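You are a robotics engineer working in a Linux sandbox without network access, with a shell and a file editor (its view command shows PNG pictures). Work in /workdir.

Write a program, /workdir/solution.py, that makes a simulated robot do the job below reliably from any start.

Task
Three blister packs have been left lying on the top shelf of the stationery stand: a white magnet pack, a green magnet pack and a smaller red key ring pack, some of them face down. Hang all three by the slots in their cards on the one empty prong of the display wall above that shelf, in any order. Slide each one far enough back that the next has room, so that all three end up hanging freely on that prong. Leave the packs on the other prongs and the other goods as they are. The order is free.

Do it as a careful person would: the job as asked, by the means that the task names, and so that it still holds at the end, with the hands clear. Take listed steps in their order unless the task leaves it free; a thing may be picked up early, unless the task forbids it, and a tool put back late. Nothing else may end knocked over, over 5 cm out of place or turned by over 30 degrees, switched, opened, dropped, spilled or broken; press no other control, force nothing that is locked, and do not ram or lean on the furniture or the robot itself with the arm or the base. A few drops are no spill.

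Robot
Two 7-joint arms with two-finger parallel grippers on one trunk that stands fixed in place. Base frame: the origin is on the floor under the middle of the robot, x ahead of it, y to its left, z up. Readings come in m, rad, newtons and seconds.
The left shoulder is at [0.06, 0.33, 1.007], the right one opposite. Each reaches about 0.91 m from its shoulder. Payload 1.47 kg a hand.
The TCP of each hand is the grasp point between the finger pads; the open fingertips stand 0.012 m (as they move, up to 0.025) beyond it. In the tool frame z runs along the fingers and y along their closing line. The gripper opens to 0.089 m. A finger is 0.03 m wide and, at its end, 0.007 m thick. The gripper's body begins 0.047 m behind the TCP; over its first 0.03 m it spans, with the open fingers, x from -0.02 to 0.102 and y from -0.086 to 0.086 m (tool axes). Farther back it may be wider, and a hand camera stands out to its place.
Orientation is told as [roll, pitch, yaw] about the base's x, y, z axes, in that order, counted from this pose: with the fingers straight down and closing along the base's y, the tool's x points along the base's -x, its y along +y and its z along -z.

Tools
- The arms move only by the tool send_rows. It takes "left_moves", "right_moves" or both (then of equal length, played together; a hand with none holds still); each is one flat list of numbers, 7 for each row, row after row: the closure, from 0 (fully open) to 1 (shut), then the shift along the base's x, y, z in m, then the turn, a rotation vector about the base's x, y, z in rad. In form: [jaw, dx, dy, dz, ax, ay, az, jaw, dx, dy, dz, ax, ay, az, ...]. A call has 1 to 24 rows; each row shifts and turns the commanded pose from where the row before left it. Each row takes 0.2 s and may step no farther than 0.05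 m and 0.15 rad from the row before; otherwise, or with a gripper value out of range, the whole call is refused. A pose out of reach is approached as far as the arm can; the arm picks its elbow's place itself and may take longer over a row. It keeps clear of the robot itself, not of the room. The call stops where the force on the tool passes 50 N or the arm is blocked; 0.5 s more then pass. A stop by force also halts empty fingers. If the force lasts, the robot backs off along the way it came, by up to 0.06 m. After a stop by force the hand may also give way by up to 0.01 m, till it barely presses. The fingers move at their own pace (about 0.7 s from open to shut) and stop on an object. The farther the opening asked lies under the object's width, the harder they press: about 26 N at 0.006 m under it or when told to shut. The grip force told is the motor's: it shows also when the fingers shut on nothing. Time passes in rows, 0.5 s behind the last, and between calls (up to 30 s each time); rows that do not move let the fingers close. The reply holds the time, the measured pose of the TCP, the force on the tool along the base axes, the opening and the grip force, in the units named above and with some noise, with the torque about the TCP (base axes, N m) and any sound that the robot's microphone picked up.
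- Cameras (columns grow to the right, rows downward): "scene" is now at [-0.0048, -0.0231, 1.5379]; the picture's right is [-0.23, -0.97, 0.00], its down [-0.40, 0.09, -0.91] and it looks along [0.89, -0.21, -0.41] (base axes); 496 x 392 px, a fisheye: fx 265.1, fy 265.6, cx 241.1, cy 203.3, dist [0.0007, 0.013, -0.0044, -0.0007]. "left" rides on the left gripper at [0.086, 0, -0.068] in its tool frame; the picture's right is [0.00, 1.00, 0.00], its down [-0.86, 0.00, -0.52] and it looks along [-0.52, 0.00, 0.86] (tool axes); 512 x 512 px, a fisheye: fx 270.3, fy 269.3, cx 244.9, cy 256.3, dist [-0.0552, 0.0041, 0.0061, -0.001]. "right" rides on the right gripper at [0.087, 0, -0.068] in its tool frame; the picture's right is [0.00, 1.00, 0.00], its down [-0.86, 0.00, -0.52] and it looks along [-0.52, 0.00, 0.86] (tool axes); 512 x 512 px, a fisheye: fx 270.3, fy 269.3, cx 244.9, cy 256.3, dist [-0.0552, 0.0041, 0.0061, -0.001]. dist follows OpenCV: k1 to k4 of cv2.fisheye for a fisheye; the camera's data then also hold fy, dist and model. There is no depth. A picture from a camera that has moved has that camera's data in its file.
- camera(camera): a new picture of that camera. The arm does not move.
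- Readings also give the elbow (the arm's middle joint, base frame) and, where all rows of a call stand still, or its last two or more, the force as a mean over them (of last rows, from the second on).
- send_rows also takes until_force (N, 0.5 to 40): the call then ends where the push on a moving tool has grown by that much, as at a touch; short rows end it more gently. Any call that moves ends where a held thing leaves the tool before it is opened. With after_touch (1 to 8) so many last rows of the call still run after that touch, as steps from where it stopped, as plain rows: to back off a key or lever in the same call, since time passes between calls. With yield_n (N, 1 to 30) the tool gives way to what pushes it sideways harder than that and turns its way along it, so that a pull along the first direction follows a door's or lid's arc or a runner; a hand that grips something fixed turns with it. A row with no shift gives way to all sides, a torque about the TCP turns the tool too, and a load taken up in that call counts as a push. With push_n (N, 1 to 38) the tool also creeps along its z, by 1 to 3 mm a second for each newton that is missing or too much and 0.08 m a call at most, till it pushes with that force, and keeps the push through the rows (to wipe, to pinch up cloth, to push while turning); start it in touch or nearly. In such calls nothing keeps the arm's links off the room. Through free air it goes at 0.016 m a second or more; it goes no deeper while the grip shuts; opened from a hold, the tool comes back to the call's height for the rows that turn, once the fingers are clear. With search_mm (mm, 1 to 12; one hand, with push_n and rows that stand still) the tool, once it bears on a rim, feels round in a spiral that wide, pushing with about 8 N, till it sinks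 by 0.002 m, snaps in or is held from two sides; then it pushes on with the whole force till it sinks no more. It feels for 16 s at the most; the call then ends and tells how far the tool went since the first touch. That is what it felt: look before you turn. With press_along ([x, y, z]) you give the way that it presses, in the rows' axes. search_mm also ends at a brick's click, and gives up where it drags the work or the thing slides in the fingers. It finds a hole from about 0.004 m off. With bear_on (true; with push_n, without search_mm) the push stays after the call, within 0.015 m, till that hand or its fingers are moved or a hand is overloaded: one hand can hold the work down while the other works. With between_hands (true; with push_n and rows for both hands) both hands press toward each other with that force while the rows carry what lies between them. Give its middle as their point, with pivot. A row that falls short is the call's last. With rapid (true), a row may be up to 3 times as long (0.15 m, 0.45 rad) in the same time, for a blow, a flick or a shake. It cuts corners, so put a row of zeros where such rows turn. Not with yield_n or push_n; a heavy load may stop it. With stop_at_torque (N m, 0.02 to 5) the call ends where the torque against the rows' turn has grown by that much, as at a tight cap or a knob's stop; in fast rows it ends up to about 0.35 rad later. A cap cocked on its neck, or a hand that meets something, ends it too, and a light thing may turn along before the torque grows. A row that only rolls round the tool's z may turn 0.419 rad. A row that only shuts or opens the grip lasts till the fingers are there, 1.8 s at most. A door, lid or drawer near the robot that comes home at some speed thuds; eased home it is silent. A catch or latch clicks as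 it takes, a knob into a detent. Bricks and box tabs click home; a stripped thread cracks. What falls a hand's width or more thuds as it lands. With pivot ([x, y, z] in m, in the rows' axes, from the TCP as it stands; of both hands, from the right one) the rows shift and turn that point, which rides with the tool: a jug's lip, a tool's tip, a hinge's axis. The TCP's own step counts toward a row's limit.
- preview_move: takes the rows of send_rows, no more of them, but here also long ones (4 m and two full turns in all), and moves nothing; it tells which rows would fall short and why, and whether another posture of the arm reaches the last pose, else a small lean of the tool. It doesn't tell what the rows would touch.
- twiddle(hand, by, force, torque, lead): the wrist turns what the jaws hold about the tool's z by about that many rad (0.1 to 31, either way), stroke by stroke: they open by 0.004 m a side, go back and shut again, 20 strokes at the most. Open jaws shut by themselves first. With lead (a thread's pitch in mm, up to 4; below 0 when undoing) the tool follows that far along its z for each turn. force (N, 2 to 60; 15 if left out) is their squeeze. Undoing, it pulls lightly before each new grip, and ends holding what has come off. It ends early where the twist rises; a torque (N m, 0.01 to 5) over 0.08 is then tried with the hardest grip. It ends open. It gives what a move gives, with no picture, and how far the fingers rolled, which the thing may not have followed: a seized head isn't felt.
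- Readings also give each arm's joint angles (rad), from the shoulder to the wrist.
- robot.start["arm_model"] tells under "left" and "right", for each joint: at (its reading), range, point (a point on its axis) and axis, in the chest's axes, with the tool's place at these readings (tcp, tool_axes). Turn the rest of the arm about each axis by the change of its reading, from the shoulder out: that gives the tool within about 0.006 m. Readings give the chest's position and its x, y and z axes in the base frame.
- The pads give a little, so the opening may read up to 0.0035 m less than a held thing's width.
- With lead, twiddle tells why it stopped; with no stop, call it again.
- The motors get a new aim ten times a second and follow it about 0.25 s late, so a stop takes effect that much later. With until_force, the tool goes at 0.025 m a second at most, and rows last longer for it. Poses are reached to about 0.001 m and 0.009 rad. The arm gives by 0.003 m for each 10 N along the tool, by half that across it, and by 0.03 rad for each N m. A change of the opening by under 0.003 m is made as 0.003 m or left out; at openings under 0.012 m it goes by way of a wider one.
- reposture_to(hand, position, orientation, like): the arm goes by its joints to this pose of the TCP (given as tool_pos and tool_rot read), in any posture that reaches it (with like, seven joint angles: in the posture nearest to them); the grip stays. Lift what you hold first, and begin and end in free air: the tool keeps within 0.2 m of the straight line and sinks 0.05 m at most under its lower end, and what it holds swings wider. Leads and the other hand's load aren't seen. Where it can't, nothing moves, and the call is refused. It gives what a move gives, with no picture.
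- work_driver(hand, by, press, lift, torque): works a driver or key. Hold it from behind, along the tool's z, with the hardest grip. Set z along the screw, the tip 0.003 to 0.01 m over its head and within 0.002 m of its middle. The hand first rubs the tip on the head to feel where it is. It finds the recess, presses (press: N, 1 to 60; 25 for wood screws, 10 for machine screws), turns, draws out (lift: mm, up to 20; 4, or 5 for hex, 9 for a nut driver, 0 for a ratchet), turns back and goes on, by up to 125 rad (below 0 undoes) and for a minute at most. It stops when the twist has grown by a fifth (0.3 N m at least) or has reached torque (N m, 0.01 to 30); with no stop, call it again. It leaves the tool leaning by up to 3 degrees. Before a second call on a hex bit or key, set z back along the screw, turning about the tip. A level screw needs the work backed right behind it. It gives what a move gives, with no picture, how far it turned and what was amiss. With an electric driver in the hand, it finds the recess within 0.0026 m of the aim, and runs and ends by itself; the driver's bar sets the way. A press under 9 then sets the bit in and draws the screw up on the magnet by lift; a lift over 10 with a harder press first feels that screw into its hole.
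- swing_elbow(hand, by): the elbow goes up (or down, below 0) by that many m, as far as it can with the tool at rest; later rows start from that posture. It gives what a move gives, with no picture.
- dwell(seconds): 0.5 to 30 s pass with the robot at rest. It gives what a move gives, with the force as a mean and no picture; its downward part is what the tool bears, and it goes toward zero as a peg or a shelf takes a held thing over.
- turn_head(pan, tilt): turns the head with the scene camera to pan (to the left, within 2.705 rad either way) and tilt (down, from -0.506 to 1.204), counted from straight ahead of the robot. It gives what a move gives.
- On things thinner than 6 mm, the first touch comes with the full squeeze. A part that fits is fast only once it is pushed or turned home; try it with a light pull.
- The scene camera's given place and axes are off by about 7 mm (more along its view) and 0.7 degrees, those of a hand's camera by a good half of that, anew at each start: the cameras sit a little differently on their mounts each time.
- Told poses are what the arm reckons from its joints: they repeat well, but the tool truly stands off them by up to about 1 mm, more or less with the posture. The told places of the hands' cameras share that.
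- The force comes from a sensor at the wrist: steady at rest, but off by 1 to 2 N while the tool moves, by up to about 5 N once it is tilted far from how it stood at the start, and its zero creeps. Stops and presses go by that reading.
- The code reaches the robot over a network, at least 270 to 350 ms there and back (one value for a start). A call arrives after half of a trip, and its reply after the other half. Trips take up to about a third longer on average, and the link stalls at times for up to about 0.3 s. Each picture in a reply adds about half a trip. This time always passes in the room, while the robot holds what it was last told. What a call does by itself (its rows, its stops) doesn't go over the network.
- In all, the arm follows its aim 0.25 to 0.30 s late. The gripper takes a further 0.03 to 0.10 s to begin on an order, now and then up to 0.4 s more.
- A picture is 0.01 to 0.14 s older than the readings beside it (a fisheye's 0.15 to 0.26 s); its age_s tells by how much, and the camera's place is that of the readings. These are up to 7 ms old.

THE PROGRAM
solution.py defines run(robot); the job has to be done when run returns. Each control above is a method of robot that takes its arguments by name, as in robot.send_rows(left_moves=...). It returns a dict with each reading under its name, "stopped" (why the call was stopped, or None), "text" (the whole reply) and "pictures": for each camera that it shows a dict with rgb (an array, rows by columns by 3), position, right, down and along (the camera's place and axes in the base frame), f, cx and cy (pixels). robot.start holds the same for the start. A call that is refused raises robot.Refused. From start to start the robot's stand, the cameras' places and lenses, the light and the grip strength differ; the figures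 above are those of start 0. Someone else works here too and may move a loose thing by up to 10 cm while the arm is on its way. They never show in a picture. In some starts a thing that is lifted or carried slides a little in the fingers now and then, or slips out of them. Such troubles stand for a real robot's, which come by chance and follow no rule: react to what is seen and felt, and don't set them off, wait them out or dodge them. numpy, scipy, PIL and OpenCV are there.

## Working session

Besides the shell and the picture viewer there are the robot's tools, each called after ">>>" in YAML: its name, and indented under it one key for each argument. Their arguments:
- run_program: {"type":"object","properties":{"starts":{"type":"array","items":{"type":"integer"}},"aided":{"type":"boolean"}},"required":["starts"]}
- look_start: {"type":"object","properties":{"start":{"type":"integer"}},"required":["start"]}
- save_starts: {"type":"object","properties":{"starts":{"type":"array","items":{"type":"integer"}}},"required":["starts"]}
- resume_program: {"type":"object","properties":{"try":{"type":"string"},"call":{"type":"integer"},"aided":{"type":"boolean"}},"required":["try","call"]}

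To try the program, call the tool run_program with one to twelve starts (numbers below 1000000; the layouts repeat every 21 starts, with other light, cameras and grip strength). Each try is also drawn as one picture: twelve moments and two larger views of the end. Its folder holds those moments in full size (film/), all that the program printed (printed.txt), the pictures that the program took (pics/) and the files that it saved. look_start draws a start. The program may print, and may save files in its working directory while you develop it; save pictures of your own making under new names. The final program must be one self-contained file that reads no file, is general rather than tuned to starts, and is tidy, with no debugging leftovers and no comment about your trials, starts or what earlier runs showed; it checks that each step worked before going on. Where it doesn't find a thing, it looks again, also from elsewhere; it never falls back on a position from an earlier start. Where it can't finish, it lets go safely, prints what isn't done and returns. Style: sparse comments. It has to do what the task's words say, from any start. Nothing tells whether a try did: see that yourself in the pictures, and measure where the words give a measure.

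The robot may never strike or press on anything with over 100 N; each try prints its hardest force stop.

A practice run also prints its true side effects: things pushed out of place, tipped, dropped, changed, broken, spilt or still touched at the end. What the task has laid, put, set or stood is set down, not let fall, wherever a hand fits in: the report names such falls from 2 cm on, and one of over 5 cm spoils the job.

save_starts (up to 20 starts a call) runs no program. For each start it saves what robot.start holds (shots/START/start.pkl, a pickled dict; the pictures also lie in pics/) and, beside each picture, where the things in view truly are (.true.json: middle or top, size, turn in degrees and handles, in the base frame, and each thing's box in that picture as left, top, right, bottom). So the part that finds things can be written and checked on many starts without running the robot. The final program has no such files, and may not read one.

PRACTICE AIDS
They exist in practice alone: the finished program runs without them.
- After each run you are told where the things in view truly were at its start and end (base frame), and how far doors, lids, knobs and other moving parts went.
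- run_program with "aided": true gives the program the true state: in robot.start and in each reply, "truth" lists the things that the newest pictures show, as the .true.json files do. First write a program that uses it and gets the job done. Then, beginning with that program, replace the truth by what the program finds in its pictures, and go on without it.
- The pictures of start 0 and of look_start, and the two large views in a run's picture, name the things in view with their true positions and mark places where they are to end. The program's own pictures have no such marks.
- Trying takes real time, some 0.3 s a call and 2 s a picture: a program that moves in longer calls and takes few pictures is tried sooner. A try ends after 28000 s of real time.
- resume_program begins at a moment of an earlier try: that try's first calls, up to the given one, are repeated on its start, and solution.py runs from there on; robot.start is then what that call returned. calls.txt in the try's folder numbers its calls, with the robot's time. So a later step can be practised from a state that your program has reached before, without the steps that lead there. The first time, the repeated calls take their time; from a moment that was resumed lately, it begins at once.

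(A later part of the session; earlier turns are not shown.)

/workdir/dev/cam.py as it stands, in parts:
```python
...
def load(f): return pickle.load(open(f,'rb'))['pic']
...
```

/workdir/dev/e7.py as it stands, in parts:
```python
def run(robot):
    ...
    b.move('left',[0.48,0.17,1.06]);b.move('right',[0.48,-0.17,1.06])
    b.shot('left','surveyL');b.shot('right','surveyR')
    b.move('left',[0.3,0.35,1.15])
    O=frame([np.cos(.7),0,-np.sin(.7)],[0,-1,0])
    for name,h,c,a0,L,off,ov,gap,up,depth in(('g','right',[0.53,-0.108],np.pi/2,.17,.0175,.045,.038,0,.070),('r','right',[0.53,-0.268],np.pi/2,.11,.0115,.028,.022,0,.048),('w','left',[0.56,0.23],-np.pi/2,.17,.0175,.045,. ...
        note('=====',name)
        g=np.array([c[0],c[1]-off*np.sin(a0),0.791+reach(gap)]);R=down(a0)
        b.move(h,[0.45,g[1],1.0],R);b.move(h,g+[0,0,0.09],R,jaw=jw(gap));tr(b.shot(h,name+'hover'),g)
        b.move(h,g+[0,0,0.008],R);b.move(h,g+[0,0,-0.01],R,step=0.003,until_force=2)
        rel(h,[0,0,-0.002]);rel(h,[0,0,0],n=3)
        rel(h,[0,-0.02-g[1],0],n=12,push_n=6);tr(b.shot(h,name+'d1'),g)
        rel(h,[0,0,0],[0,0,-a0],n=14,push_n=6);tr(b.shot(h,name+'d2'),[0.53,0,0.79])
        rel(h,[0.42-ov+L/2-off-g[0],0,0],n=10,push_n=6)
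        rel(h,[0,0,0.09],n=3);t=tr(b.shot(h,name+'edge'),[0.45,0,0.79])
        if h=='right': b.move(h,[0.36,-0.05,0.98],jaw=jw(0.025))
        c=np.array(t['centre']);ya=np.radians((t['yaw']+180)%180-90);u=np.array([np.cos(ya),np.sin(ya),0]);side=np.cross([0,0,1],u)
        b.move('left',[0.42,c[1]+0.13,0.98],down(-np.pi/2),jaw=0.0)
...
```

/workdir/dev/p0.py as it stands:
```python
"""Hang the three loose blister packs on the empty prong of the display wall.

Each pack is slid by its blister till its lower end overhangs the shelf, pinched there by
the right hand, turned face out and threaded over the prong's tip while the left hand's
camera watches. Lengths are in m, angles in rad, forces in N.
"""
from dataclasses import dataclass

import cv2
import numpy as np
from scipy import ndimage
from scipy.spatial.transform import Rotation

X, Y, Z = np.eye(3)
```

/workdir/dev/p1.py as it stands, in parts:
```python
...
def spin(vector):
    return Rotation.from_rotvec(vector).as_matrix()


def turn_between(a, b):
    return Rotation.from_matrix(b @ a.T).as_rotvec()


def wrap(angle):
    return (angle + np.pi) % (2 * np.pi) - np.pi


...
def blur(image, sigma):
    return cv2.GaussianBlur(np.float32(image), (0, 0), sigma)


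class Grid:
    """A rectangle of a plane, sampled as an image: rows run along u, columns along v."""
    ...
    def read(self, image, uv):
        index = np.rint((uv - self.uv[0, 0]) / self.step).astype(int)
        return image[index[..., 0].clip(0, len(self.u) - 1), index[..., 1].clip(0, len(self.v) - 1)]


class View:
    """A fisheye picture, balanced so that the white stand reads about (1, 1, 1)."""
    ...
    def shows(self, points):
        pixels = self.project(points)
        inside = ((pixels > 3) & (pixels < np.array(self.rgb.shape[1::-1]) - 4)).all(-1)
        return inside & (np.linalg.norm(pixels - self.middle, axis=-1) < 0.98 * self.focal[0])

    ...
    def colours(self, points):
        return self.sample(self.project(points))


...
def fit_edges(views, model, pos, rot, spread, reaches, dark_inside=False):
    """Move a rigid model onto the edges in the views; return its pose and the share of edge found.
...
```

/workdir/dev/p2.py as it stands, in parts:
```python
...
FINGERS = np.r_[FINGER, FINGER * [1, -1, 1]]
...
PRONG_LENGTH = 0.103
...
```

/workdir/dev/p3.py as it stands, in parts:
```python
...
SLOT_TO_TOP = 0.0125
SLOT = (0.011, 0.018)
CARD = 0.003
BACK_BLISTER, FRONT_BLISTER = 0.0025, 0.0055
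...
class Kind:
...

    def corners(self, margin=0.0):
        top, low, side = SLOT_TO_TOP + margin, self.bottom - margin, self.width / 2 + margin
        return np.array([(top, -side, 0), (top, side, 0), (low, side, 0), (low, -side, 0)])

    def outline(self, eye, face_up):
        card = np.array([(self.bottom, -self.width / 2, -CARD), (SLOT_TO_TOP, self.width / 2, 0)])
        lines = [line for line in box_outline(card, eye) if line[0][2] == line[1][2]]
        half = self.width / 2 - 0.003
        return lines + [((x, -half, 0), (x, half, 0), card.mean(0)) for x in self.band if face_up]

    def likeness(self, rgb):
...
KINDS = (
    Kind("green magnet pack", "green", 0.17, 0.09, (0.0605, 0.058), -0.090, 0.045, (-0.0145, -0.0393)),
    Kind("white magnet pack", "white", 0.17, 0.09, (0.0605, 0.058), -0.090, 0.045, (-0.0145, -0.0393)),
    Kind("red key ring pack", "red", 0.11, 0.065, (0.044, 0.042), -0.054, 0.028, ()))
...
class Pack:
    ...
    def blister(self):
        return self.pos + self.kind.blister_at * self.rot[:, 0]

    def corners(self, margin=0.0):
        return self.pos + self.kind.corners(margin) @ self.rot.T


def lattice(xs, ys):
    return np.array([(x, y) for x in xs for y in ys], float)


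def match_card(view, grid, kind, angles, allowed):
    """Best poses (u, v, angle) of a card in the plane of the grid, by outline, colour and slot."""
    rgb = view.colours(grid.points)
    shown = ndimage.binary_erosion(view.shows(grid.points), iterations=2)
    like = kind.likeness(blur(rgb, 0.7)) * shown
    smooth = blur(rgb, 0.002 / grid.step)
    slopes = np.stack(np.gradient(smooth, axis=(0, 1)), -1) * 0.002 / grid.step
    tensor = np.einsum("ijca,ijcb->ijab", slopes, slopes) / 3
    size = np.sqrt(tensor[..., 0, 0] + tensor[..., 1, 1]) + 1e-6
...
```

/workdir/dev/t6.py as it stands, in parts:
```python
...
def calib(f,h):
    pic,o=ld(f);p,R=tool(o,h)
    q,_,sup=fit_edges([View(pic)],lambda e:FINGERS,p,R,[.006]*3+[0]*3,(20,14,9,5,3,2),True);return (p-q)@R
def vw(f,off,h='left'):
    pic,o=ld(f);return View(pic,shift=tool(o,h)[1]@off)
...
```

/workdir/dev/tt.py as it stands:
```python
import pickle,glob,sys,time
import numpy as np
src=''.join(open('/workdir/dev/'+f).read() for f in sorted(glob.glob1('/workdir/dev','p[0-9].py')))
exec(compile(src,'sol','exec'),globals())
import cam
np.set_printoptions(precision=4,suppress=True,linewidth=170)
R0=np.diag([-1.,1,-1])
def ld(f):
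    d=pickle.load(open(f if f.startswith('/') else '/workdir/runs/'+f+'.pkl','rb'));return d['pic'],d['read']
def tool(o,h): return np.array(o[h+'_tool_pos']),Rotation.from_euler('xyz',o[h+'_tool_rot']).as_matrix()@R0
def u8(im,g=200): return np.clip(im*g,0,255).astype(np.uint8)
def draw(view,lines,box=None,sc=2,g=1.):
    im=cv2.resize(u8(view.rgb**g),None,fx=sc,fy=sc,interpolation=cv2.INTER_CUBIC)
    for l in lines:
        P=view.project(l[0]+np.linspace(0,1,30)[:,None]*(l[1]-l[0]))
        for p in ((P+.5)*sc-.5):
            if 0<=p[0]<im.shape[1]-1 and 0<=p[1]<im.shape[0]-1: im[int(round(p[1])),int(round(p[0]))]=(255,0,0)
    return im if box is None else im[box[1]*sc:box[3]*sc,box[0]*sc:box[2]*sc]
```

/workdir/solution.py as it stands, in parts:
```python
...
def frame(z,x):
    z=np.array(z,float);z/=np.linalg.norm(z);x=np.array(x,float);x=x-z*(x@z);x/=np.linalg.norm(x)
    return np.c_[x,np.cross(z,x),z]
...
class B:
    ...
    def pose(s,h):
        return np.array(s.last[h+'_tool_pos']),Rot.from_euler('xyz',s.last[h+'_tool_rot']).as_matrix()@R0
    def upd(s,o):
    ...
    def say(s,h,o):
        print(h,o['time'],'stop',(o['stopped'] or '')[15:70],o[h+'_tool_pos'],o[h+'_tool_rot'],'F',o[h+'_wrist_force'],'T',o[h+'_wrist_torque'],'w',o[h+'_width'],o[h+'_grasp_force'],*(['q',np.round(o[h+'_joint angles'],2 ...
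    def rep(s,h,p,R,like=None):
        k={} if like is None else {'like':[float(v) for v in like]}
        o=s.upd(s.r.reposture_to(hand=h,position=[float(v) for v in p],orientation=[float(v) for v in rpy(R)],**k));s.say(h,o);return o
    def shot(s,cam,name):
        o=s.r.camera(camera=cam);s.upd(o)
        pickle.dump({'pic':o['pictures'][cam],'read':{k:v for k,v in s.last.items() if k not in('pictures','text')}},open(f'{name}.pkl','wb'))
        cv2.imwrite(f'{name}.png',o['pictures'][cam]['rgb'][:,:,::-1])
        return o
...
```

View /tmp/a.png

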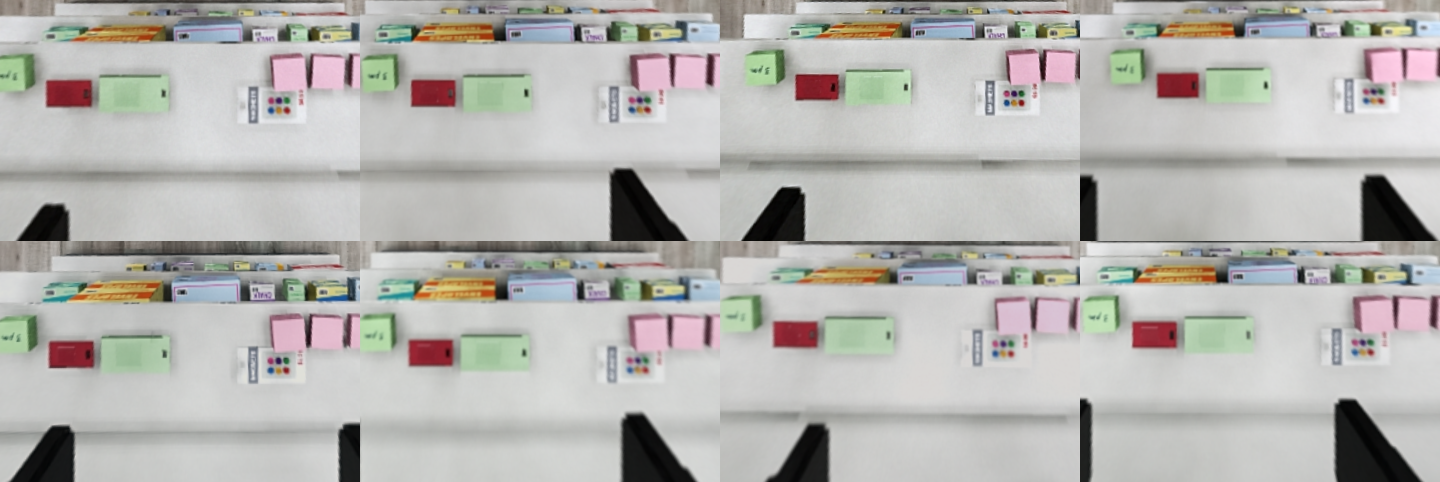

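```bash
cd /workdir/dev; python - <<'E'
s=open('p3.py').read()
a=s.index('def match_card(')
s=s[:a]+'''def match_card(view, grid, kind, angles, spots=None, band=()):
    """The best (score, position, rotation) of a card in the grid's plane, by outline, colour and slot."""
    rgb = view.colours(grid.points)
    shown = ndimage.binary_erosion(view.shows(grid.points), iterations=2)
    like = kind.likeness(blur(rgb, 0.7)) * shown
    slopes = np.stack(np.gradient(blur(rgb, 1), axis=(0, 1)), -1)
    tensor = np.einsum("ijca,ijcb->ijab", slopes, slopes) / 3
    size = np.sqrt(tensor[..., 0, 0] + tensor[..., 1, 1])
    heading = np.arctan2(2 * tensor[..., 0, 1], tensor[..., 0, 0] - tensor[..., 1, 1])
    strength = shown * size / (size + 0.02)
    edge = blur(np.stack([strength * np.cos(heading), strength * np.sin(heading)], -1), 1)
    if spots is None:
        holes = blur(cv2.morphologyEx(np.float32(like), cv2.MORPH_BLACKHAT, np.ones((9, 9), np.uint8)), 1.5)
        peaks = (holes > 0.15) & (holes == ndimage.maximum_filter(holes, 5))
        spots = grid.uv[ndimage.binary_dilation(peaks, iterations=2)]
    if not len(spots):
        return []

    half = kind.width / 2
    across, along = np.linspace(-0.8, 0.8, 7) * half, np.linspace(kind.bottom + 0.008, 0.005, 12)
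    ends, sides = lattice((SLOT_TO_TOP, kind.bottom, *band), across), lattice(along, (-half, half))
    inside = np.r_[lattice((0.007, -0.007), (-0.8 * half, -0.018, 0.018, 0.8 * half)),
                   lattice(along[:8], (0.005 - half, half - 0.005))]
    outside = np.r_[lattice((SLOT_TO_TOP + 0.005, kind.bottom - 0.005), across[::2]),
                    lattice(along[::2], (-half - 0.005, half + 0.005))]
    hole, rim = lattice((-0.002, 0.002), (-0.005, 0.005)), lattice((-0.009, 0.009), (-0.005, 0.005))

    def score(angle):
        def mean(image, points):
            return grid.read(image, spots[:, None] + points @ spin(angle * Z)[:2, :2].T).mean(1)

        aligned = (mean(edge, ends) - mean(edge, sides)) @ [np.cos(2 * angle), np.sin(2 * angle)]
        return (aligned + 0.6 * mean(like, inside) - 0.2 * mean(like, outside)
                + 0.4 * (mean(like, rim) - mean(like, hole)))

    scores, best = np.array([score(angle) for angle in angles]), []
    for _ in range(2):
        a, s = np.unravel_index(scores.argmax(), scores.shape)
        best.append((scores[a, s], grid.place(spots[s]), grid.axes @ spin(angles[a] * Z)))
        near = np.linalg.norm(spots - spots[s], axis=1) < 0.012
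        scores[np.ix_(np.abs(wrap(angles - angles[a])) < 0.3, near)] = -1
    return best


def shows_front(view, kind, pos, rot):
    """The back of a card is plain; its front has a title and the goods."""
    spots = lattice(np.linspace(-0.016, kind.blister_at - 0.01, 24), np.linspace(-0.3, 0.3, 12) * kind.width)
    points = pos + spots @ rot[:, :2].T
    rgb = view.colours(points)[view.shows(points)]
    return len(rgb) > 20 and np.percentile(np.abs(rgb - np.median(rgb, 0)).max(1), 75) > 0.13


def fit_pack(views, kind, pos, rot, face_up, tilt):
    distance = min(np.linalg.norm(view.eye - pos) for view in views)
    coarse = max(0.006 * views[0].focal[0] / distance, 4)
    spread = (0.005, 0.005, 0.003 + 0.1 * tilt, tilt, tilt, 0.05)
    pos, rot, support = fit_edges(views, lambda eye: kind.outline(eye, face_up), pos, rot, spread,
                                  (coarse, coarse, 0.6 * coarse, 3, 2))
    return Pack(kind, pos, rot, face_up, support)


def search_pack(views, kind, grid):
    """Find a pack anywhere in the grid's plane; return its score and the pack, or (0, None)."""
    best = 0.0, None
    for view in views:
        for score, pos, rot in match_card(view, grid, kind, np.radians(np.arange(0, 360, 4))):
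            if score > 0.8:
                pack = fit_pack(views, kind, pos, rot, shows_front(view, kind, pos, rot), 0.08)
                if pack.support > 0.5 and score + pack.support > best[0]:
                    best = score + pack.support, pack
    return best


def track_pack(view, pack, radius, swing, tilt=0.02):
    """Find a pack again near where it is expected."""
    kind, margin = pack.kind, radius + 0.2 * swing + 0.015
    grid = Grid(pack.pos, pack.rot, (kind.bottom - margin, SLOT_TO_TOP + margin),
                (-kind.width / 2 - margin, kind.width / 2 + margin), 0.002)
    spots = grid.uv[np.linalg.norm(grid.uv, axis=-1) <= radius]
    angles = np.linspace(-swing, swing, 2 * int(swing / 0.04) + 1)
    _, pos, rot = match_card(view, grid, kind, angles, spots, kind.band if pack.face_up else ())[0]
    found = fit_pack([view], kind, pos, rot, pack.face_up, tilt)
    if found.support < 0.45:
        raise Trouble(f"the {kind.name} is not where it should be")
    return found
'''
open('p3.py','w').write(s)
s=open('p0.py').read()
s+='''

class Trouble(Exception):
    """A step did not work out."""
'''
open('p0.py','w').write(s)
s=open('p2.py').read()
s+='''

def lone_mark(view, grid):
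    """How much each place of a wall plane looks like a small dark thing with bare wall around it."""
    rgb = blur(view.colours(grid.points), 0.7)
    grey = rgb.mean(2)
    wall = cv2.morphologyEx(grey, cv2.MORPH_CLOSE, np.ones((9, 9), np.uint8))
    mark = blur(np.clip(1 - grey / (wall + 1e-3) - 0.1, 0, 0.3), 3)
    busy = np.sqrt(sum(slope ** 2 for slope in np.gradient(rgb, axis=(0, 1))).mean(2)) > 0.035
    busy |= (grey < 0.3) | (np.ptp(rgb, axis=2) > 0.2) | ~view.shows(grid.points)
    z, y = np.mgrid[-0.12:0.1201:grid.step, -0.07:0.0701:grid.step]
    around = np.float32((z < 0.03) & ((z < -0.06) | (np.abs(y) > 0.045)))
    return mark * np.exp(-cv2.filter2D(np.float32(busy), -1, around / around.sum()) / 0.02)


def spot_prong(views):
    """The middle of the empty prong, roughly: the place where all views show a lone mark."""
    best = 0.0, None
    for x in np.arange(0.5, 0.9, 0.015):
        grid = Grid(x * X, np.c_[Z, Y, -X], (0.85, 1.6), (-0.5, 0.5), 0.004)
        score = np.min([lone_mark(view, grid) for view in views], 0)
        if score.max() > best[0]:
            best = score.max(), grid.points.reshape(-1, 3)[score.argmax()]
    return best[1] if best[0] > 0.008 else None
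'''
open('p2.py','w').write(s)
E
cat > p4.py <<'E'


# ---------------------------------------------------------------- the arms

OPEN = 0.089
TOOL_ZERO = np.diag([-1.0, 1.0, -1.0])
CAMERA = np.array([0.0865, 0.0, -0.068])
DOWN_POSTURE = (0.6, 0.0, -0.2, 2.2, 0.0, 1.1, -1.2)
LEVEL_POSTURE = (1.3, 0.5, 0.0, 2.6, -1.8, 1.55)


def tip_reach(gap):
    """How far the fingertips stand beyond the TCP."""
    return np.interp(gap, (0, 0.02, 0.041, 0.057, 0.065, 0.075, 0.089),
                     (0.0243, 0.0252, 0.0238, 0.0213, 0.0198, 0.0172, 0.0122))


def down(azimuth, lean=0.0):
    """Fingers down, leaning toward the wall, with the camera toward the azimuth."""
    return spin(-lean * Y) @ frame(-Z, (np.cos(azimuth), np.sin(azimuth), 0))


class Hand:
    """One arm. Its poses are told in the stand's axes: x toward the wall, z up."""

    def __init__(self, robot, side):
        self.robot, self.side, self.reply = robot, side, robot.start
        self.sign = 1 if side == "left" else -1
        self.inward = -self.sign * np.pi / 2
        self.stand, self.mount, self.gap = np.eye(3), np.zeros(3), OPEN
        self.commanded = self.measured()

    def measured(self):
        turn = Rotation.from_euler("xyz", self.reply[self.side + "_tool_rot"]).as_matrix()
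        return np.array(self.reply[self.side + "_tool_pos"]), turn @ TOOL_ZERO

    @property
    def pose(self):
        return tuple(self.stand.T @ part for part in self.measured())

    @property
    def aim(self):
        return tuple(self.stand.T @ part for part in self.commanded)

    @property
    def width(self):
        return self.reply[self.side + "_width"]

    @property
    def force(self):
        return np.array(self.reply[self.side + "_wrist_force"]) @ self.stand

    def follow(self, poses, step=0.04, feel=None, **options):
        """Go through the poses. With feel, stop at a touch of that force and return False."""
        pos, rot = self.commanded
        rows = []
        for target in poses:
            next_pos, next_rot = (self.stand @ part for part in target)
            move = np.r_[next_pos - pos, turn_between(rot, next_rot)]
            count = int(max(np.linalg.norm(move[:3]) / step, np.linalg.norm(move[3:]) / 0.14)) + 1
            rows += [[1 - self.gap / OPEN, *(move / count)]] * count
            pos, rot = next_pos, next_rot
        if feel:
            options["until_force"] = feel
        for first in range(0, len(rows), 24):
            options[self.side + "_moves"] = np.ravel(rows[first:first + 24]).tolist()
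            self.reply = self.robot.send_rows(**options)
            if self.reply["stopped"]:
                self.commanded = self.measured()
                if feel:
                    return False
                raise Trouble(f"{self.side} arm: {self.reply['stopped']}")
        self.commanded = pos, rot
        actual = self.measured()
        if np.linalg.norm(actual[0] - pos) > 0.012 or np.linalg.norm(turn_between(actual[1], rot)) > 0.08:
            self.commanded = actual
            raise Trouble(f"the {self.side} arm fell short of its aim")
        return True

    def go(self, pos, rot=None, **options):
        return self.follow([(np.asarray(pos, float), self.aim[1] if rot is None else rot)], **options)

    def shift(self, by, **options):
        return self.go(self.aim[0] + by, **options)

    def grip(self, gap):
        self.gap = gap
        self.shift(np.zeros(3))

    def over(self, pos, azimuth, lean=0.0):
        """Go to a pose with the fingers down, turning the way that the wrist's range allows."""
        start, rot = self.aim
        now = np.arctan2(rot[1, 0], rot[0, 0])
        if now * self.sign > 2.9:
            now -= 2 * np.pi * self.sign
        halfway = [((start + pos) / 2, down((now + azimuth) / 2))] if abs(now - azimuth) > 2 else []
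        self.follow(halfway + [(np.asarray(pos, float), down(azimuth, lean))])

    def wrist_turn(self, pos, azimuth):
        """About how far the last joint is from its middle, with the fingers down."""
        return azimuth - np.arctan2(pos[1] - 0.33 * self.sign, pos[0] - 0.06)

    def reposture(self, pos, rot, like):
        pos, rot = self.stand @ pos, self.stand @ rot
        angles = Rotation.from_matrix(rot @ TOOL_ZERO).as_euler("xyz")
        self.reply = self.robot.reposture_to(hand=self.side, position=pos.tolist(),
                                             orientation=angles.tolist(), like=list(like))
        self.commanded = self.measured() if self.reply["stopped"] else (pos, rot)
        if self.reply["stopped"]:
            raise Trouble(f"{self.side} arm: {self.reply['stopped']}")

    def look(self):
        picture = self.robot.camera(camera=self.side)["pictures"][self.side]
        return View(picture, self.stand, self.pose[1] @ self.mount)

    def look_from(self, eye, lean):
        self.over(eye - down(self.inward, lean) @ CAMERA, self.inward, lean)
        return self.look()

    def calibrate(self):
        """Correct the camera's place by where it sees the open fingers."""
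        best = 0.0, self.mount
        for attempt in range(4):
            if attempt:
                self.over(self.aim[0] + (0, 0.05 * self.sign, -0.03), self.inward * (2 - attempt % 2 * 0.5))
            pos, rot = self.pose
            seen, _, support = fit_edges([self.look()], lambda eye: FINGERS, pos, rot,
                                         (0.006, 0.006, 0.006, 0, 0, 0), (20, 14, 9, 5, 3, 2), True)
            if support > best[0]:
                best = support, (pos - seen) @ rot
            if support > 0.8:
                break
        self.mount = best[1]
E
cat > p5.py <<'E'


# ---------------------------------------------------------------- the job

WATCH_LEAN = 0.69
WATCH_EYE = np.array([-0.10, 0.0, 0.10])
PRONG_EYES = ((-0.19, -0.03, 0.13), (-0.10, -0.07, 0.10), (-0.125, -0.02, 0.065), (-0.075, 0.015, 0.12))
WRIST_ROOM = 0.135
EDGE_SPAN = (-0.12, 0.03)
PINCH_GAP = 0.025
SPACING = 0.025

# The way over the upturned tip: the slot's middle (x, z) in the prong's frame and the card's lean.
STANDOFF = (-0.010, 0.022, 1.0)
ENTRY = (-0.0015, 0.0105, 1.0)
OVER_TIP = ((0.0003, 0.0070, 1.0), (0.0011, 0.0040, 1.0), (0.0015, 0.0015, 1.0))
ONTO_BAR = ((0.0019, 0.0005, 0.93), (0.0023, -0.0003, 0.86), (0.0028, -0.0008, 0.78), (0.0034, -0.0012, 0.70),
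            (0.0044, -0.0015, 0.63), (0.0060, -0.0015, 0.56), (0.0100, -0.0015, 0.56))


class Job:
    def __init__(self, robot):
        self.robot = robot
        self.left, self.right = self.hands = Hand(robot, "left"), Hand(robot, "right")
        self.tip = self.shelf = self.edge = None
        self.hung = {}
        self.setbacks = dict.fromkeys(KINDS, 0)
        self.held = None

    @property
    def wall(self):
        return self.tip[0] + PRONG_LENGTH

    def park(self, hand):
        height = 1.2 if self.tip is None else self.tip[2] - 0.13
        hand.over(np.array([0.30, 0.36 * hand.sign, height]), hand.inward)

    # ------------------------------------------------------------ looking

    def find_prong(self):
        for y, z in ((0.0, 1.40), (0.15, 1.36), (-0.1, 1.33), (0.05, 1.47)):
            views = [self.left.look_from(np.array([0.32, y + side, z]), WATCH_LEAN) for side in (0.08, -0.06)]
            middle = spot_prong(views)
            if middle is None:
                continue
            tip, axes = middle - 0.6 * PRONG_LENGTH * X, np.eye(3)
            for eye in (None, *PRONG_EYES, WATCH_EYE):
                if eye is not None:
                    views = views[-3:] + [self.left.look_from(tip + eye, WATCH_LEAN)]
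                tip, axes, support = fit_edges(views, prong_outline, tip, axes, (0.02, 0.01, 0.01, 0, 0, 0.02),
                                               (12, 12, 8, 5, 3, 2), True)
                if support < 0.5:
                    break
            else:
                for hand in self.hands:
                    hand.stand = axes
                self.tip = tip @ axes
                return
        raise Trouble("no empty prong found")

    def shelf_views(self, outward=0.0, inward=0.0):
        eye = np.array([self.wall - 0.23 + inward, 0.0, self.tip[2] - 0.10])
        return [hand.look_from(eye + (0.11 + outward) * hand.sign * Y, 0.0) for hand in self.hands]

    def shelf_grid(self, height, step):
        return Grid(height * Z, np.eye(3), (self.wall - 0.42, self.wall + 0.06), (-0.6, 0.6), step)

    def find_shelf(self):
        for outward in (0.0, 0.1):
            views = self.shelf_views(outward)
            heights = []
            for kind in KINDS:
                if kind.colour != "white":
                    score, pack = max((search_pack(views, kind, self.shelf_grid(z, 0.002))
                                       for z in self.tip[2] - np.arange(0.3, 0.62, 0.03)), key=lambda f: f[0])
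                    if pack:
                        heights.append((score, pack.blister[2] - self.card_top(pack)))
            if not heights:
                continue
            self.shelf = max(heights)[1]
            grid = Grid(self.shelf * Z, np.eye(3), (self.wall - 0.42, self.wall - 0.15), (-0.2, 0.1), 0.001)
            rows = np.mean([np.median(view.colours(grid.points).min(2), 1) for view in views], 0)
            rise = ndimage.gaussian_filter1d(rows, 1.5, order=1)
            if rise.max() > 0.02:
                self.edge = grid.u[np.flatnonzero((rise > 0.6 * rise.max()) & (rise >= np.roll(rise, 1)))[-1]]
                return
        raise Trouble("no shelf with packs found")

    @staticmethod
    def card_top(pack):
        """The height of a lying card's upper face over the shelf."""
        return CARD + (BACK_BLISTER if pack.face_up else FRONT_BLISTER)

    def survey(self, kinds):
        """The packs of these kinds that lie on the shelf, and a map of all that stands there."""
        for outward, inward in ((0.0, 0.0), (0.14, 0.0), (0.0, 0.07), (0.05, -0.08)):
            views = self.shelf_views(outward, inward)
            found = [max((search_pack(views, kind, self.shelf_grid(self.shelf + z, 0.002))
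                          for z in (0.007, 0.02, 0.035)), key=lambda f: f[0])[1] for kind in kinds]
            if any(found):
                break
        grid = self.shelf_grid(self.shelf + 0.01, 0.005)
        rgb = np.where(grid.uv[..., 1:] > 0, *(view.colours(grid.points) for view in views))
        taken = (np.ptp(rgb, axis=2) > 0.17) | (rgb.max(2) < 0.35)
        taken &= (grid.uv[..., 0] > self.edge + 0.01) & (grid.uv[..., 0] < self.wall - 0.02)
        return [pack for pack in found if pack], grid, taken | (grid.uv[..., 0] > self.wall)

    # ------------------------------------------------------------ sliding a pack to the edge

    def overhang(self, pack):
        return self.edge - pack.pos[0] - pack.kind.bottom * pack.rot[0, 0]

    def lies_flat(self, pack):
        return pack.rot[2, 2] > np.cos(0.1) and pack.blister[2] - self.card_top(pack) < self.shelf + 0.007

    def at_edge(self, pack):
        return (abs(pack.yaw) < 0.15 and -0.005 < self.overhang(pack) - pack.kind.overhang < 0.02
                and EDGE_SPAN[0] - 0.03 < pack.blister[1] < EDGE_SPAN[1] + 0.03)

    def plan(self, pack, others, grid, taken):
        """Return the cost of the clearest way for the pack and the action that takes it."""
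        if self.at_edge(pack):
            return 0.0, lambda: pack
        kind, start = pack.kind, pack.blister[:2]
        taken = taken & ~pack.covers(grid.uv, 0.008) | (grid.uv[..., 0] > self.wall)
        for other in others:
            taken |= other.covers(grid.uv, 0.0)
        clutter = blur(taken, 1.2)
        window = np.stack(np.mgrid[-25:26, -25:26], -1) * grid.step

        def overlap(yaw):
            rot = spin(yaw * Z)
            shape = Pack(kind, -kind.blister_at * rot[:, 0], rot, True, 1.0).covers(window, 0.004)
            return cv2.filter2D(clutter, -1, np.float32(shape), borderType=cv2.BORDER_REPLICATE)

        def along(image, a, b):
            line = a + np.linspace(0.1, 1, 12)[:, None, None] * (b - a)
            return (grid.read(image, line).mean(0) * 10 + 3) * np.linalg.norm(b - a, axis=-1)

        xs = np.arange(self.edge + 0.05, self.wall - WRIST_ROOM - 0.005, 0.01)
        setbacks = self.setbacks[kind]
        if start[0] > self.wall - WRIST_ROOM or not self.lies_flat(pack) or setbacks % 3 == 2:
            stops = lattice(xs[2:-2], np.clip(start[1] + np.arange(-0.16, 0.17, 0.02), -0.3, 0.3))
            stops = stops[np.linalg.norm(stops - start, axis=1) > 0.04]
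            here = overlap(pack.yaw)
            costs = along(here, start, stops) + 3 * grid.read(here, stops)
            return costs.min() + 3, lambda: self.pull(pack, stops[costs.argmin()])

        stops = lattice(xs, np.arange(EDGE_SPAN[0], EDGE_SPAN[1] + 0.001, 0.01))
        ends = np.c_[np.full(len(stops), self.edge), stops[:, 1]]
        straight = along(overlap(pack.yaw), start, stops) + along(overlap(0.0), stops, ends)
        straight += 5 * np.abs(stops[:, 1] - np.mean(EDGE_SPAN))
        hand = self.hand_for(start)
        choices = []
        for turn in (-pack.yaw, np.sign(pack.yaw) * 2 * np.pi - pack.yaw)[:1 + (abs(pack.yaw) > 2.4)]:
            sweep = np.max([overlap(pack.yaw + t) for t in np.linspace(0, turn, int(abs(turn) / 0.2) + 2)], 0)
            costs = straight + grid.read(sweep, stops)
            stop = stops[costs.argmin()]
            for quarter in range(4):
                azimuth = wrap(pack.yaw + quarter * np.pi / 2)
                fingers = start + lattice((-0.02, 0, 0.02), np.arange(-0.08, 0.081, 0.01)) @ down(azimuth)[:2, :2].T
                twist = max(abs(hand.wrist_turn(start, azimuth)), abs(hand.wrist_turn(stop, azimuth + turn)))
                cost = (costs.min() + grid.read(clutter, fingers).sum() + 0.2 * twist + 50 * max(twist - 2.6, 0)
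                        + 0.5 * ((quarter + setbacks) % 2))
                choices.append((cost, quarter, azimuth, turn, stop))
        cost, *route = min(choices, key=lambda choice: choice[0])
        return cost, lambda: self.slide(hand, pack, *route)

    def hand_for(self, place):
        return self.left if place[1] > 0.08 else self.right

    def check_in_place(self, hand, pack):
        found = track_pack(hand.look(), pack, 0.04, 0.16)
        if np.linalg.norm(found.blister - pack.blister) > 0.012 or abs(wrap(found.yaw - pack.yaw)) > 0.1:
            raise Trouble(f"the {pack.kind.name} has moved")
        return found

    def touch_down(self, hand, place, rot, height):
        """Lower the hand gently onto something that it should meet with the TCP at that height."""
        hand.go([*place, height + 0.035], rot)
        if not hand.go([*place, height + 0.012], step=0.005, feel=3):
            raise Trouble("something is in the way of the fingers")
        if hand.go([*place, height - 0.012], step=0.003, feel=2):
            raise Trouble("the fingers met nothing")

    def slide(self, hand, pack, quarter, azimuth, turn, stop):
        """Grip the blister from above, slide and turn the pack till its lower end overhangs."""
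        kind = pack.kind
        size = kind.blister[1 - quarter % 2]
        self.park(self.left if hand is self.right else self.right)
        hand.gap = size + 0.014
        hand.over(np.array([min(pack.blister[0], self.wall - 0.2), pack.blister[1], self.shelf + 0.2]), azimuth)
        try:
            hand.go([*pack.blister[:2], self.shelf + 0.11])
            seen = self.check_in_place(hand, pack)
            azimuth, turn = azimuth + wrap(seen.yaw - pack.yaw), turn - wrap(seen.yaw - pack.yaw)
            lift = self.card_top(seen) + tip_reach(hand.gap)
            self.touch_down(hand, seen.blister[:2], down(azimuth), self.shelf + lift)
            self.check_in_place(hand, seen)
            shelf = hand.pose[0][2] - lift
            if abs(shelf - self.shelf) > 0.007:
                raise Trouble(f"the {kind.name} does not lie as it seemed to")

            # The fingertips come forward as they shut; what is left of that keeps them on the card.
            hand.shift((tip_reach(size) - tip_reach(hand.gap) - 0.0024) * Z)
            for gap in (size + 0.003, size - 0.004):
                hand.grip(gap)
            if abs(hand.width - size) > 0.0025:
                raise Trouble(f"the fingers missed the blister of the {kind.name}")
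            self.shelf = shelf

            def carried(known, since):
                pos, rot = hand.pose
                motion = rot @ since[1].T
                moved = replace(known, pos=pos + motion @ (known.pos - since[0]), rot=motion @ known.rot)
                return self.check_in_place(hand, moved)

            gripped, via = hand.pose, np.array([*stop, hand.aim[0][2]])
            hand.follow([(via, down(azimuth)), (via, down(azimuth + turn / 2)), (via, down(azimuth + turn))], 0.02)
            seen = carried(seen, gripped)
            gripped = hand.pose
            hand.shift((self.overhang(seen) - kind.overhang) * X, step=0.015)
            seen = carried(seen, gripped)
        finally:
            hand.grip(size + 0.014)
            self.rise(hand)
        return track_pack(hand.look(), seen, 0.04, 0.16)

    def pull(self, pack, stop):
        """Draw a pack that cannot be gripped where it lies to a clear place with the shut fingertips."""
        start = np.array([min(pack.blister[0], self.wall - 0.05), pack.blister[1]])
        hand = self.hand_for(start)
        lean = 0.4 if start[0] > self.wall - WRIST_ROOM else 0.0
        self.park(self.left if hand is self.right else self.right)
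        hand.gap = 0.0
        hand.over(np.array([min(start[0], self.wall - 0.2), start[1], self.shelf + 0.2]), hand.inward, lean)
        try:
            hand.go([start[0] - 0.1 * lean, start[1], self.shelf + 0.12])
            seen = self.check_in_place(hand, pack)
            top = seen.blister[2] + (FRONT_BLISTER if pack.face_up else BACK_BLISTER)
            self.touch_down(hand, start, hand.aim[1], top + tip_reach(0.0))
            self.check_in_place(hand, seen)
            hand.shift(np.array([*(stop - pack.blister[:2]), -0.002]), step=0.006, push_n=6,
                       press_along=[0, 0, -1])
        finally:
            self.rise(hand)

    def rise(self, hand):
        pos, rot = hand.aim
        hand.follow([(pos + 0.03 * Z, rot),
                     (np.array([min(pos[0], self.wall - 0.18), pos[1], self.shelf + 0.15]), rot)])

    # ------------------------------------------------------------ hanging a pack

    def pinch_pose(self, pack):
        kind, axes = pack.kind, spin(pack.yaw * Z)
        depth = min(kind.blister_at - kind.blister[0] / 2 - kind.bottom - 0.004, self.overhang(pack) - 0.007)
        pos = pack.pos + (kind.bottom + depth - tip_reach(PINCH_GAP)) * axes[:, 0]
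        pos[2] = self.shelf + self.card_top(pack) - CARD / 2 + 0.0005
        return pos, frame(axes[:, 0], -axes[:, 1] if pack.face_up else axes[:, 1])

    def holds_card(self):
        return 0.0012 < self.right.width < 0.005

    def note_hold(self, pack):
        """Remember where the card's front lies in the right hand's frame."""
        pos, rot = self.right.pose
        place, up = (pack.pos - pos) @ rot, pack.rot[:, 0] @ rot
        self.held = Pack(pack.kind, place, frame(-Y, up), True, pack.support)

    def pinch(self, pack):
        hand = self.right
        pos, rot = self.pinch_pose(pack)
        hand.go(pos - 0.05 * rot[:, 2], rot, step=0.02)
        self.left.gap = OPEN
        pack = track_pack(self.left.look_from(np.array([self.edge + 0.04, pos[1] - 0.02, self.shelf + 0.27]), 0.0),
                          pack, 0.04, 0.16)
        if not self.at_edge(pack):
            raise Trouble(f"the {pack.kind.name} has moved")
        pos, rot = self.pinch_pose(pack)
        hand.go(pos - 0.045 * rot[:, 2], rot)
        if not hand.go(pos, step=0.005, feel=3):
            if np.linalg.norm(hand.pose[0] - pos) > 0.008:
                raise Trouble(f"the fingers did not get round the {pack.kind.name}")
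            hand.shift(-0.002 * rot[:, 2])
        hand.grip(0.0)
        if not self.holds_card():
            raise Trouble(f"the fingers missed the {pack.kind.name}")
        self.note_hold(track_pack(self.left.look(), pack, 0.03, 0.16))
        self.held.pos[1] = -CARD / 2

    def slot_pose(self, x, z, lean):
        """The right hand's pose that puts the held card's slot at (x, z) of the prong, leaning so."""
        card = spin((lean - np.pi / 2) * Y)
        rot = card @ self.held.rot.T
        return self.tip + (x, 0, z) + CARD / 2 * card[:, 2] - rot @ self.held.pos, rot

    def measure_hold(self, radius=0.025, swing=0.24):
        """Look at the held card again; return how far its slot was from where it was thought to be."""
        if not self.holds_card():
            raise Trouble(f"the {self.held.kind.name} slipped out of the fingers")
        before, (pos, rot) = self.held, self.right.pose
        self.note_hold(track_pack(self.left.look(), replace(before, pos=pos + rot @ before.pos, rot=rot @ before.rot),
                                  radius, swing))
        return np.linalg.norm(self.held.pos - before.pos)

    def level_place(self):
        return np.array([self.edge + 0.03, np.clip(self.right.aim[0][1], *EDGE_SPAN), self.shelf + 0.16])

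    def present(self, pack):
        """Lift the pinched pack, turn it face up and bring it to the prong, with the left hand watching."""
        hand = self.right
        self.left.over(np.array([self.wall - 0.27, self.tip[1] + 0.18, self.tip[2] - 0.03]), self.left.inward)
        self.left.gap = 0.0
        self.left.over(self.tip + WATCH_EYE - down(self.left.inward, WATCH_LEAN) @ CAMERA, self.left.inward, WATCH_LEAN)
        pos, rot = hand.aim
        hand.go(pos + 0.02 * Z, step=0.01)
        hand.go(self.level_place(), frame(X, rot[:, 0]), step=0.03)
        if not pack.face_up:
            hand.follow([(self.level_place(), frame(X, side)) for side in (-Z, -Y)])
        hand.follow([self.slot_pose(-0.04, 0.015, 1.0), self.slot_pose(*STANDOFF)], 0.03)

    def thread(self, depth):
        """Take the slot over the tip and back along the bar; return whether the bar then bears the card."""
        hand = self.right
        self.measure_hold()
        for _ in range(4):
            if not hand.go(*self.slot_pose(*ENTRY), step=0.004, feel=3):
                hand.go(*self.slot_pose(*STANDOFF), step=0.005)
                return False
            self.measure_hold()
            pos, rot = hand.pose
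            wanted = self.slot_pose(*ENTRY)
            if np.linalg.norm(pos + rot @ self.held.pos - wanted[0] - wanted[1] @ self.held.pos) < 0.0013:
                break
        way = [ENTRY]
        for stage, feel in ((OVER_TIP, 3), (ONTO_BAR, 6), (((depth, *ONTO_BAR[-1][1:]),), 4)):
            for _ in range(2):
                if hand.follow([self.slot_pose(*point) for point in stage], 0.005, feel):
                    break
                self.measure_hold(0.012, 0.12)
                hand.go(*self.slot_pose(*way[-1]), step=0.005, feel=8)
            else:
                break
            way += stage
        else:
            if not hand.shift(-0.009 * Z, step=0.002, feel=1.5) and self.holds_card():
                return True
        for point in (*way[::-1], STANDOFF):
            if not hand.go(*self.slot_pose(*point), step=0.005, feel=10):
                self.measure_hold(0.012, 0.12)
        return False

    def let_hang(self):
        """Open the fingers and let the card's lower end down on the far finger, so that it doesn't swing."""
        hand, held = self.right, self.held
        pos, rot = hand.pose
        pivot = pos + rot @ held.pos
        hand.grip(0.02)
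        self.held = None
        finger = np.array([0.0, 0.01, tip_reach(0.02)])
        pos, rot = hand.aim
        arm = pos + rot @ finger - pivot
        radius, lean = np.hypot(arm[0], arm[2]), np.arctan2(-arm[0], -arm[2])
        end = -held.kind.bottom
        poses = []
        for r, angle in ((end - 0.012, lean - 0.05), (end - 0.008, 0.25), (end - 0.005, 0.08), (end + 0.012, 0.08)):
            point = pivot + (-max(r, radius) * np.sin(angle), arm[1], -max(r, radius) * np.cos(angle))
            poses.append((point - rot @ finger, rot))
        hand.follow(poses, 0.008, feel=5)

    def see_hanging(self, view, kind, near):
        """How far back from the tip the pack hangs, or None if it is not seen hanging near there."""
        upright = spin(-np.pi / 2 * Y)
        fits = [fit_pack([view], kind, self.tip + (near + x, 0, -SLOT[0] / 2), upright, True, 0.04)
                for x in (-0.008, 0.0, 0.008)]
        pack = max(fits, key=lambda fit: fit.support)
        x, y, z = pack.pos - self.tip
        hangs = pack.support > 0.45 and abs(y) < 0.009 and -0.011 < z < 0.0 and pack.rot[2, 0] > np.cos(0.2)
        return x + CARD / 2 if hangs else None

    def lay_down(self):
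        """Put the held pack back at the shelf's edge."""
        hand, held = self.right, self.held
        pos, rot = hand.aim
        side = Y if rot[1, 0] > 0 else -Y
        card = np.eye(3) if rot[1, 0] < 0 else spin(np.pi * X)
        place = self.level_place()
        if pos[2] > self.shelf + 0.02:
            hand.go(place, frame(X, side), step=0.03)
            rot = card @ held.rot.T
            slot = np.array([self.edge - held.kind.overhang - held.kind.bottom, place[1], self.shelf])
            hand.go(slot - rot @ held.pos + 0.03 * Z, rot, step=0.02)
            hand.shift(-0.03 * Z, step=0.003, feel=1.5)

    def withdraw(self):
        """Let go safely, back the right hand off and bring its fingers down again."""
        hand = self.right
        if self.held and self.holds_card():
            self.lay_down()
        self.held = None
        hand.grip(PINCH_GAP)
        pos, rot = hand.aim
        if pos[2] < self.shelf + 0.03:
            hand.go([min(pos[0], self.edge - 0.09), pos[1], pos[2]], step=0.015)
        elif rot[2, 2] > 0.2:
            hand.go(pos + (-0.05, 0, 0.005), spin(0.15 * Y) @ rot, step=0.02)
            hand.go([self.edge + 0.01, pos[1], self.tip[2] - 0.17], frame((1, 0, 0.35), -Y))
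        pos, rot = hand.aim
        hand.go([self.edge - 0.06, np.clip(pos[1], *EDGE_SPAN), self.shelf + 0.14], frame(X, rot[:, 0]))
        hand.reposture(np.array([self.edge - 0.07, -0.16, self.shelf + 0.22]), down(hand.inward), DOWN_POSTURE)

    def hang(self, pack):
        kind, hand = pack.kind, self.right
        waiting = len(KINDS) - len(self.hung)
        behind = min(self.hung.values(), default=PRONG_LENGTH - 0.002)
        depth = behind - min(SPACING, (behind - 0.015) / waiting)
        self.park(self.left)
        pos, rot = self.pinch_pose(pack)
        hand.gap = PINCH_GAP
        hand.over(np.array([self.edge - 0.06, pos[1], self.shelf + 0.2]), 0.0)
        hand.reposture(pos - 0.05 * rot[:, 2] + 0.09 * Z, rot, (*LEVEL_POSTURE, -1.5 if pack.face_up else 1.5))
        try:
            self.pinch(pack)
            self.present(pack)
            if not any(self.thread(depth) for _ in range(3)):
                raise Trouble(f"the {kind.name} would not go onto the prong")
            self.let_hang()
        finally:
            if self.left.aim[0][2] < self.tip[2] - 0.1:
                self.park(self.left)
            self.withdraw()
        depth = self.see_hanging(self.left.look(), kind, depth)
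        self.left.over(np.array([self.wall - 0.27, self.tip[1] + 0.18, self.tip[2] - 0.03]), self.left.inward)
        if depth is None:
            raise Trouble(f"the {kind.name} is not seen hanging")
        self.hung[kind] = depth

    def work(self):
        for hand in self.hands:
            hand.calibrate()
        self.park(self.right)
        self.find_prong()
        self.left.over(np.array([self.wall - 0.27, self.tip[1] + 0.18, self.tip[2] - 0.03]), self.left.inward)
        self.find_shelf()
        for _ in range(24):
            kinds = [kind for kind in KINDS if kind not in self.hung]
            packs, grid, taken = self.survey(kinds) if kinds else ([], None, None)
            if not packs:
                return
            plans = [(*self.plan(pack, [other for other in packs if other is not pack], grid, taken), pack.kind)
                     for pack in packs]
            _, bring, kind = min(plans, key=lambda plan: plan[0] + 0.5 * self.setbacks[plan[2]])
            try:
                pack = bring()
                if pack and self.at_edge(pack):
                    self.hang(pack)
                elif not pack and self.setbacks[kind] % 3 == 2:
                    self.setbacks[kind] += 1
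            except (Trouble, self.robot.Refused) as trouble:
                print(f"Trying again: {trouble}")
                self.setbacks[kind] += 1


def run(robot):
    job = Job(robot)
    try:
        job.work()
        for hand in job.hands:
            job.park(hand)
    except (Trouble, robot.Refused) as trouble:
        print(f"Stopped: {trouble}")
    for kind in KINDS:
        print(f"The {kind.name} hangs on the prong." if kind in job.hung else f"Not done: the {kind.name} is not hung.")
E
python - <<'E'
s=open('/workdir/dev/p3.py').read()
s=s.replace('''    def corners(self, margin=0.0):
        return self.pos + self.kind.corners(margin) @ self.rot.T
''','''    def covers(self, places, margin):
        """Which places (x, y) of the shelf lie under the card."""
        x, y = np.moveaxis((places - self.pos[:2]) @ self.rot[:2, :2], -1, 0)
        return (x < SLOT_TO_TOP + margin) & (x > self.kind.bottom - margin) & (np.abs(y) < self.kind.width / 2 + margin)
''')
a=s.index('    def corners(self');b=s.index('    def outline(')
s=s[:a]+s[b:]
open('/workdir/dev/p3.py','w').write(s)
s=open('/workdir/dev/p0.py').read().replace('import dataclass','import dataclass, replace');open('/workdir/dev/p0.py','w').write(s)
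E
cat > dbg.py <<'E'


# ---- development hooks
import pickle as _pk, time as _tm, traceback as _tb
_log=open('log.txt','w');_n=[0]
def _say(*a): print(*a,file=_log,flush=True)
def _r(v,k=1000,d=1): return np.round(np.asarray(v,float)*k,d).tolist()
def _pk_str(p): return None if p is None else '%s pos%s yaw%.1f tilt%.1f up%d sup%.2f'%(p.kind.colour,_r(p.pos),np.degrees(p.yaw),np.degrees(np.arccos(np.clip(p.rot[2,2],-1,1))),p.face_up,p.support)
def _wrapm(cls,name,after=None,before=None):
    f=getattr(cls,name)
    def g(self,*a,**k):
        if before: before(self,a,k)
        try: r=f(self,*a,**k)
        except Exception as e:
            if not getattr(e,'_seen',0): _say('!!',name,repr(e)[:200]);e._seen=1
            raise
        if after: after(self,a,k,r)
        return r
    setattr(cls,name,g)
def _mv(h,a,k,r):
    o=h.reply;s=h.side
    _say('  ',s[0],o['time'],'STOP '+o['stopped'][-45:] if o['stopped'] else '',_r(h.pose[0]),'e',_r(h.pose[0]-h.aim[0]),_r(turn_between(h.aim[1],h.pose[1]),1000,0),'F',o[s+'_wrist_force'],'w',o[s+'_width'],'q',_r(o[s+'_joint angles'],1),('HEARD '+o['text'].split('heard')[1][:40]) if 'heard' in o['text'] else '')
_wrapm(Hand,'follow',_mv);_wrapm(Hand,'reposture',_mv)
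def _lk(h,a,k,v):
    _n[0]+=1;d=dict(v.__dict__);d['rgb']=np.float16(d['rgb']);_pk.dump(d,open('v%03d.pkl'%_n[0],'wb'));v.n=_n[0];_say('  view',_n[0],h.side)
_wrapm(Hand,'look',_lk)
_wrapm(Hand,'calibrate',lambda h,a,k,r:_say('mount',_r(h.mount)))
for _m in('slide','pull','pinch','present','thread','let_hang','withdraw','lay_down','hang'):
    _wrapm(Job,_m,None,lambda j,a,k,m=_m:_say('==',m,*[_pk_str(x) if isinstance(x,Pack) else np.round(x,3) for x in a if not isinstance(x,Hand)]))
_wrapm(Job,'find_prong',lambda j,a,k,r:_say('tip',_r(j.tip),'yaw',_r(turn_between(np.eye(3),j.left.stand))))
_wrapm(Job,'find_shelf',lambda j,a,k,r:_say('shelf',_r(j.shelf),'edge',_r(j.edge)))
_wrapm(Job,'survey',lambda j,a,k,r:[_say('survey',_pk_str(p)) for p in r[0]])
_wrapm(Job,'plan',lambda j,a,k,r:_say('plan',a[0].kind.colour,round(r[0],2)))
_wrapm(Job,'see_hanging',lambda j,a,k,r:_say('hanging',a[1].colour,_r(a[2]),r and _r(r)))
def _nh(j,a,k,r):
    p=a[0];_say('held',_r(j.held.pos),'ang %.1f'%np.degrees(j.held.rot[0,0]),'slot-tip',_r(p.pos-p.rot[:,2]*.0015-j.tip),'shelf',_r(j.shelf))
_wrapm(Job,'note_hold',_nh)
_tp=track_pack
def track_pack(view,pack,*a,**k):
    _pk.dump((pack.kind.colour,pack.pos,pack.rot,pack.face_up,a),open('t%03d.pkl'%view.n,'wb'))
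    r=_tp(view,pack,*a,**k);_say('track',_pk_str(r),'d',_r((r.pos-pack.pos)@pack.rot));return r
_fp=fit_pack
_run=run
def run(robot):
    t=_tm.time();_run(robot);_say('real',round(_tm.time()-t),'cpu',round(_tm.process_time()))
E
cat > mk.sh <<'E'
cd /workdir/dev; cat p[0-9].py > final.py; cat final.py $1 $2 > ../solution.py; python -c "import ast;ast.parse(open('../solution.py').read())"
E
sh mk.sh dbg.py; cat > t9.py <<'E'
from t6 import *
for s in (11,12,14,17):
    off=calib(f'011_start{s}/surveyL','left');t=time.time()
    print(spot_prong([vw(f'011_start{s}/prong{i}',off) for i in (0,2)]),spot_prong([vw(f'011_start{s}/prong0',off),View(ld(f'011_start{s}/scene')[0])]),time.time()-t)
E
python t9.py
```

```text
[0.635 0.152 0.854] [0.725 0.    1.254] 1.7697844505310059
[0.725 0.048 1.218] [0.68  0.036 1.25 ] 1.7246575355529785
[0.875 0.016 1.13 ] [0.845 0.008 1.166] 1.712566614151001
[0.89  0.032 1.114] [0.74  0.004 1.242] 1.7010993957519531
```

```bash
cd /workdir/dev; cat > x1.py <<'E'
def run(robot):
    j=Job(robot)
    for h in j.hands: h.calibrate()
    j.park(j.right)
    for y, z in ((0.0, 1.40), (0.15, 1.36), (-0.1, 1.33), (0.05, 1.47)):
        for side in (0.08, -0.06): j.left.look_from(np.array([0.32, y + side, z]), WATCH_LEAN)
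E
sh mk.sh dbg.py x1.py
cat >> tt.py <<'E'
def lv(run,n):
    v=View.__new__(View);v.__dict__=pickle.load(open(f'/workdir/runs/{run}/v{n:03d}.pkl','rb'));v.rgb=np.float32(v.rgb);return v
def lt(run,n):
    c,p,R,up,a=pickle.load(open(f'/workdir/runs/{run}/t{n:03d}.pkl','rb'));return Pack([k for k in KINDS if k.colour==c][0],p,R,up,1),a
def dpack(v,P,box=None,sc=1): return draw(v,P.pos+np.array(P.kind.outline((v.eye-P.pos)@P.rot,P.face_up))@P.rot.T,box,sc)
E
```

```text
(no output)
```

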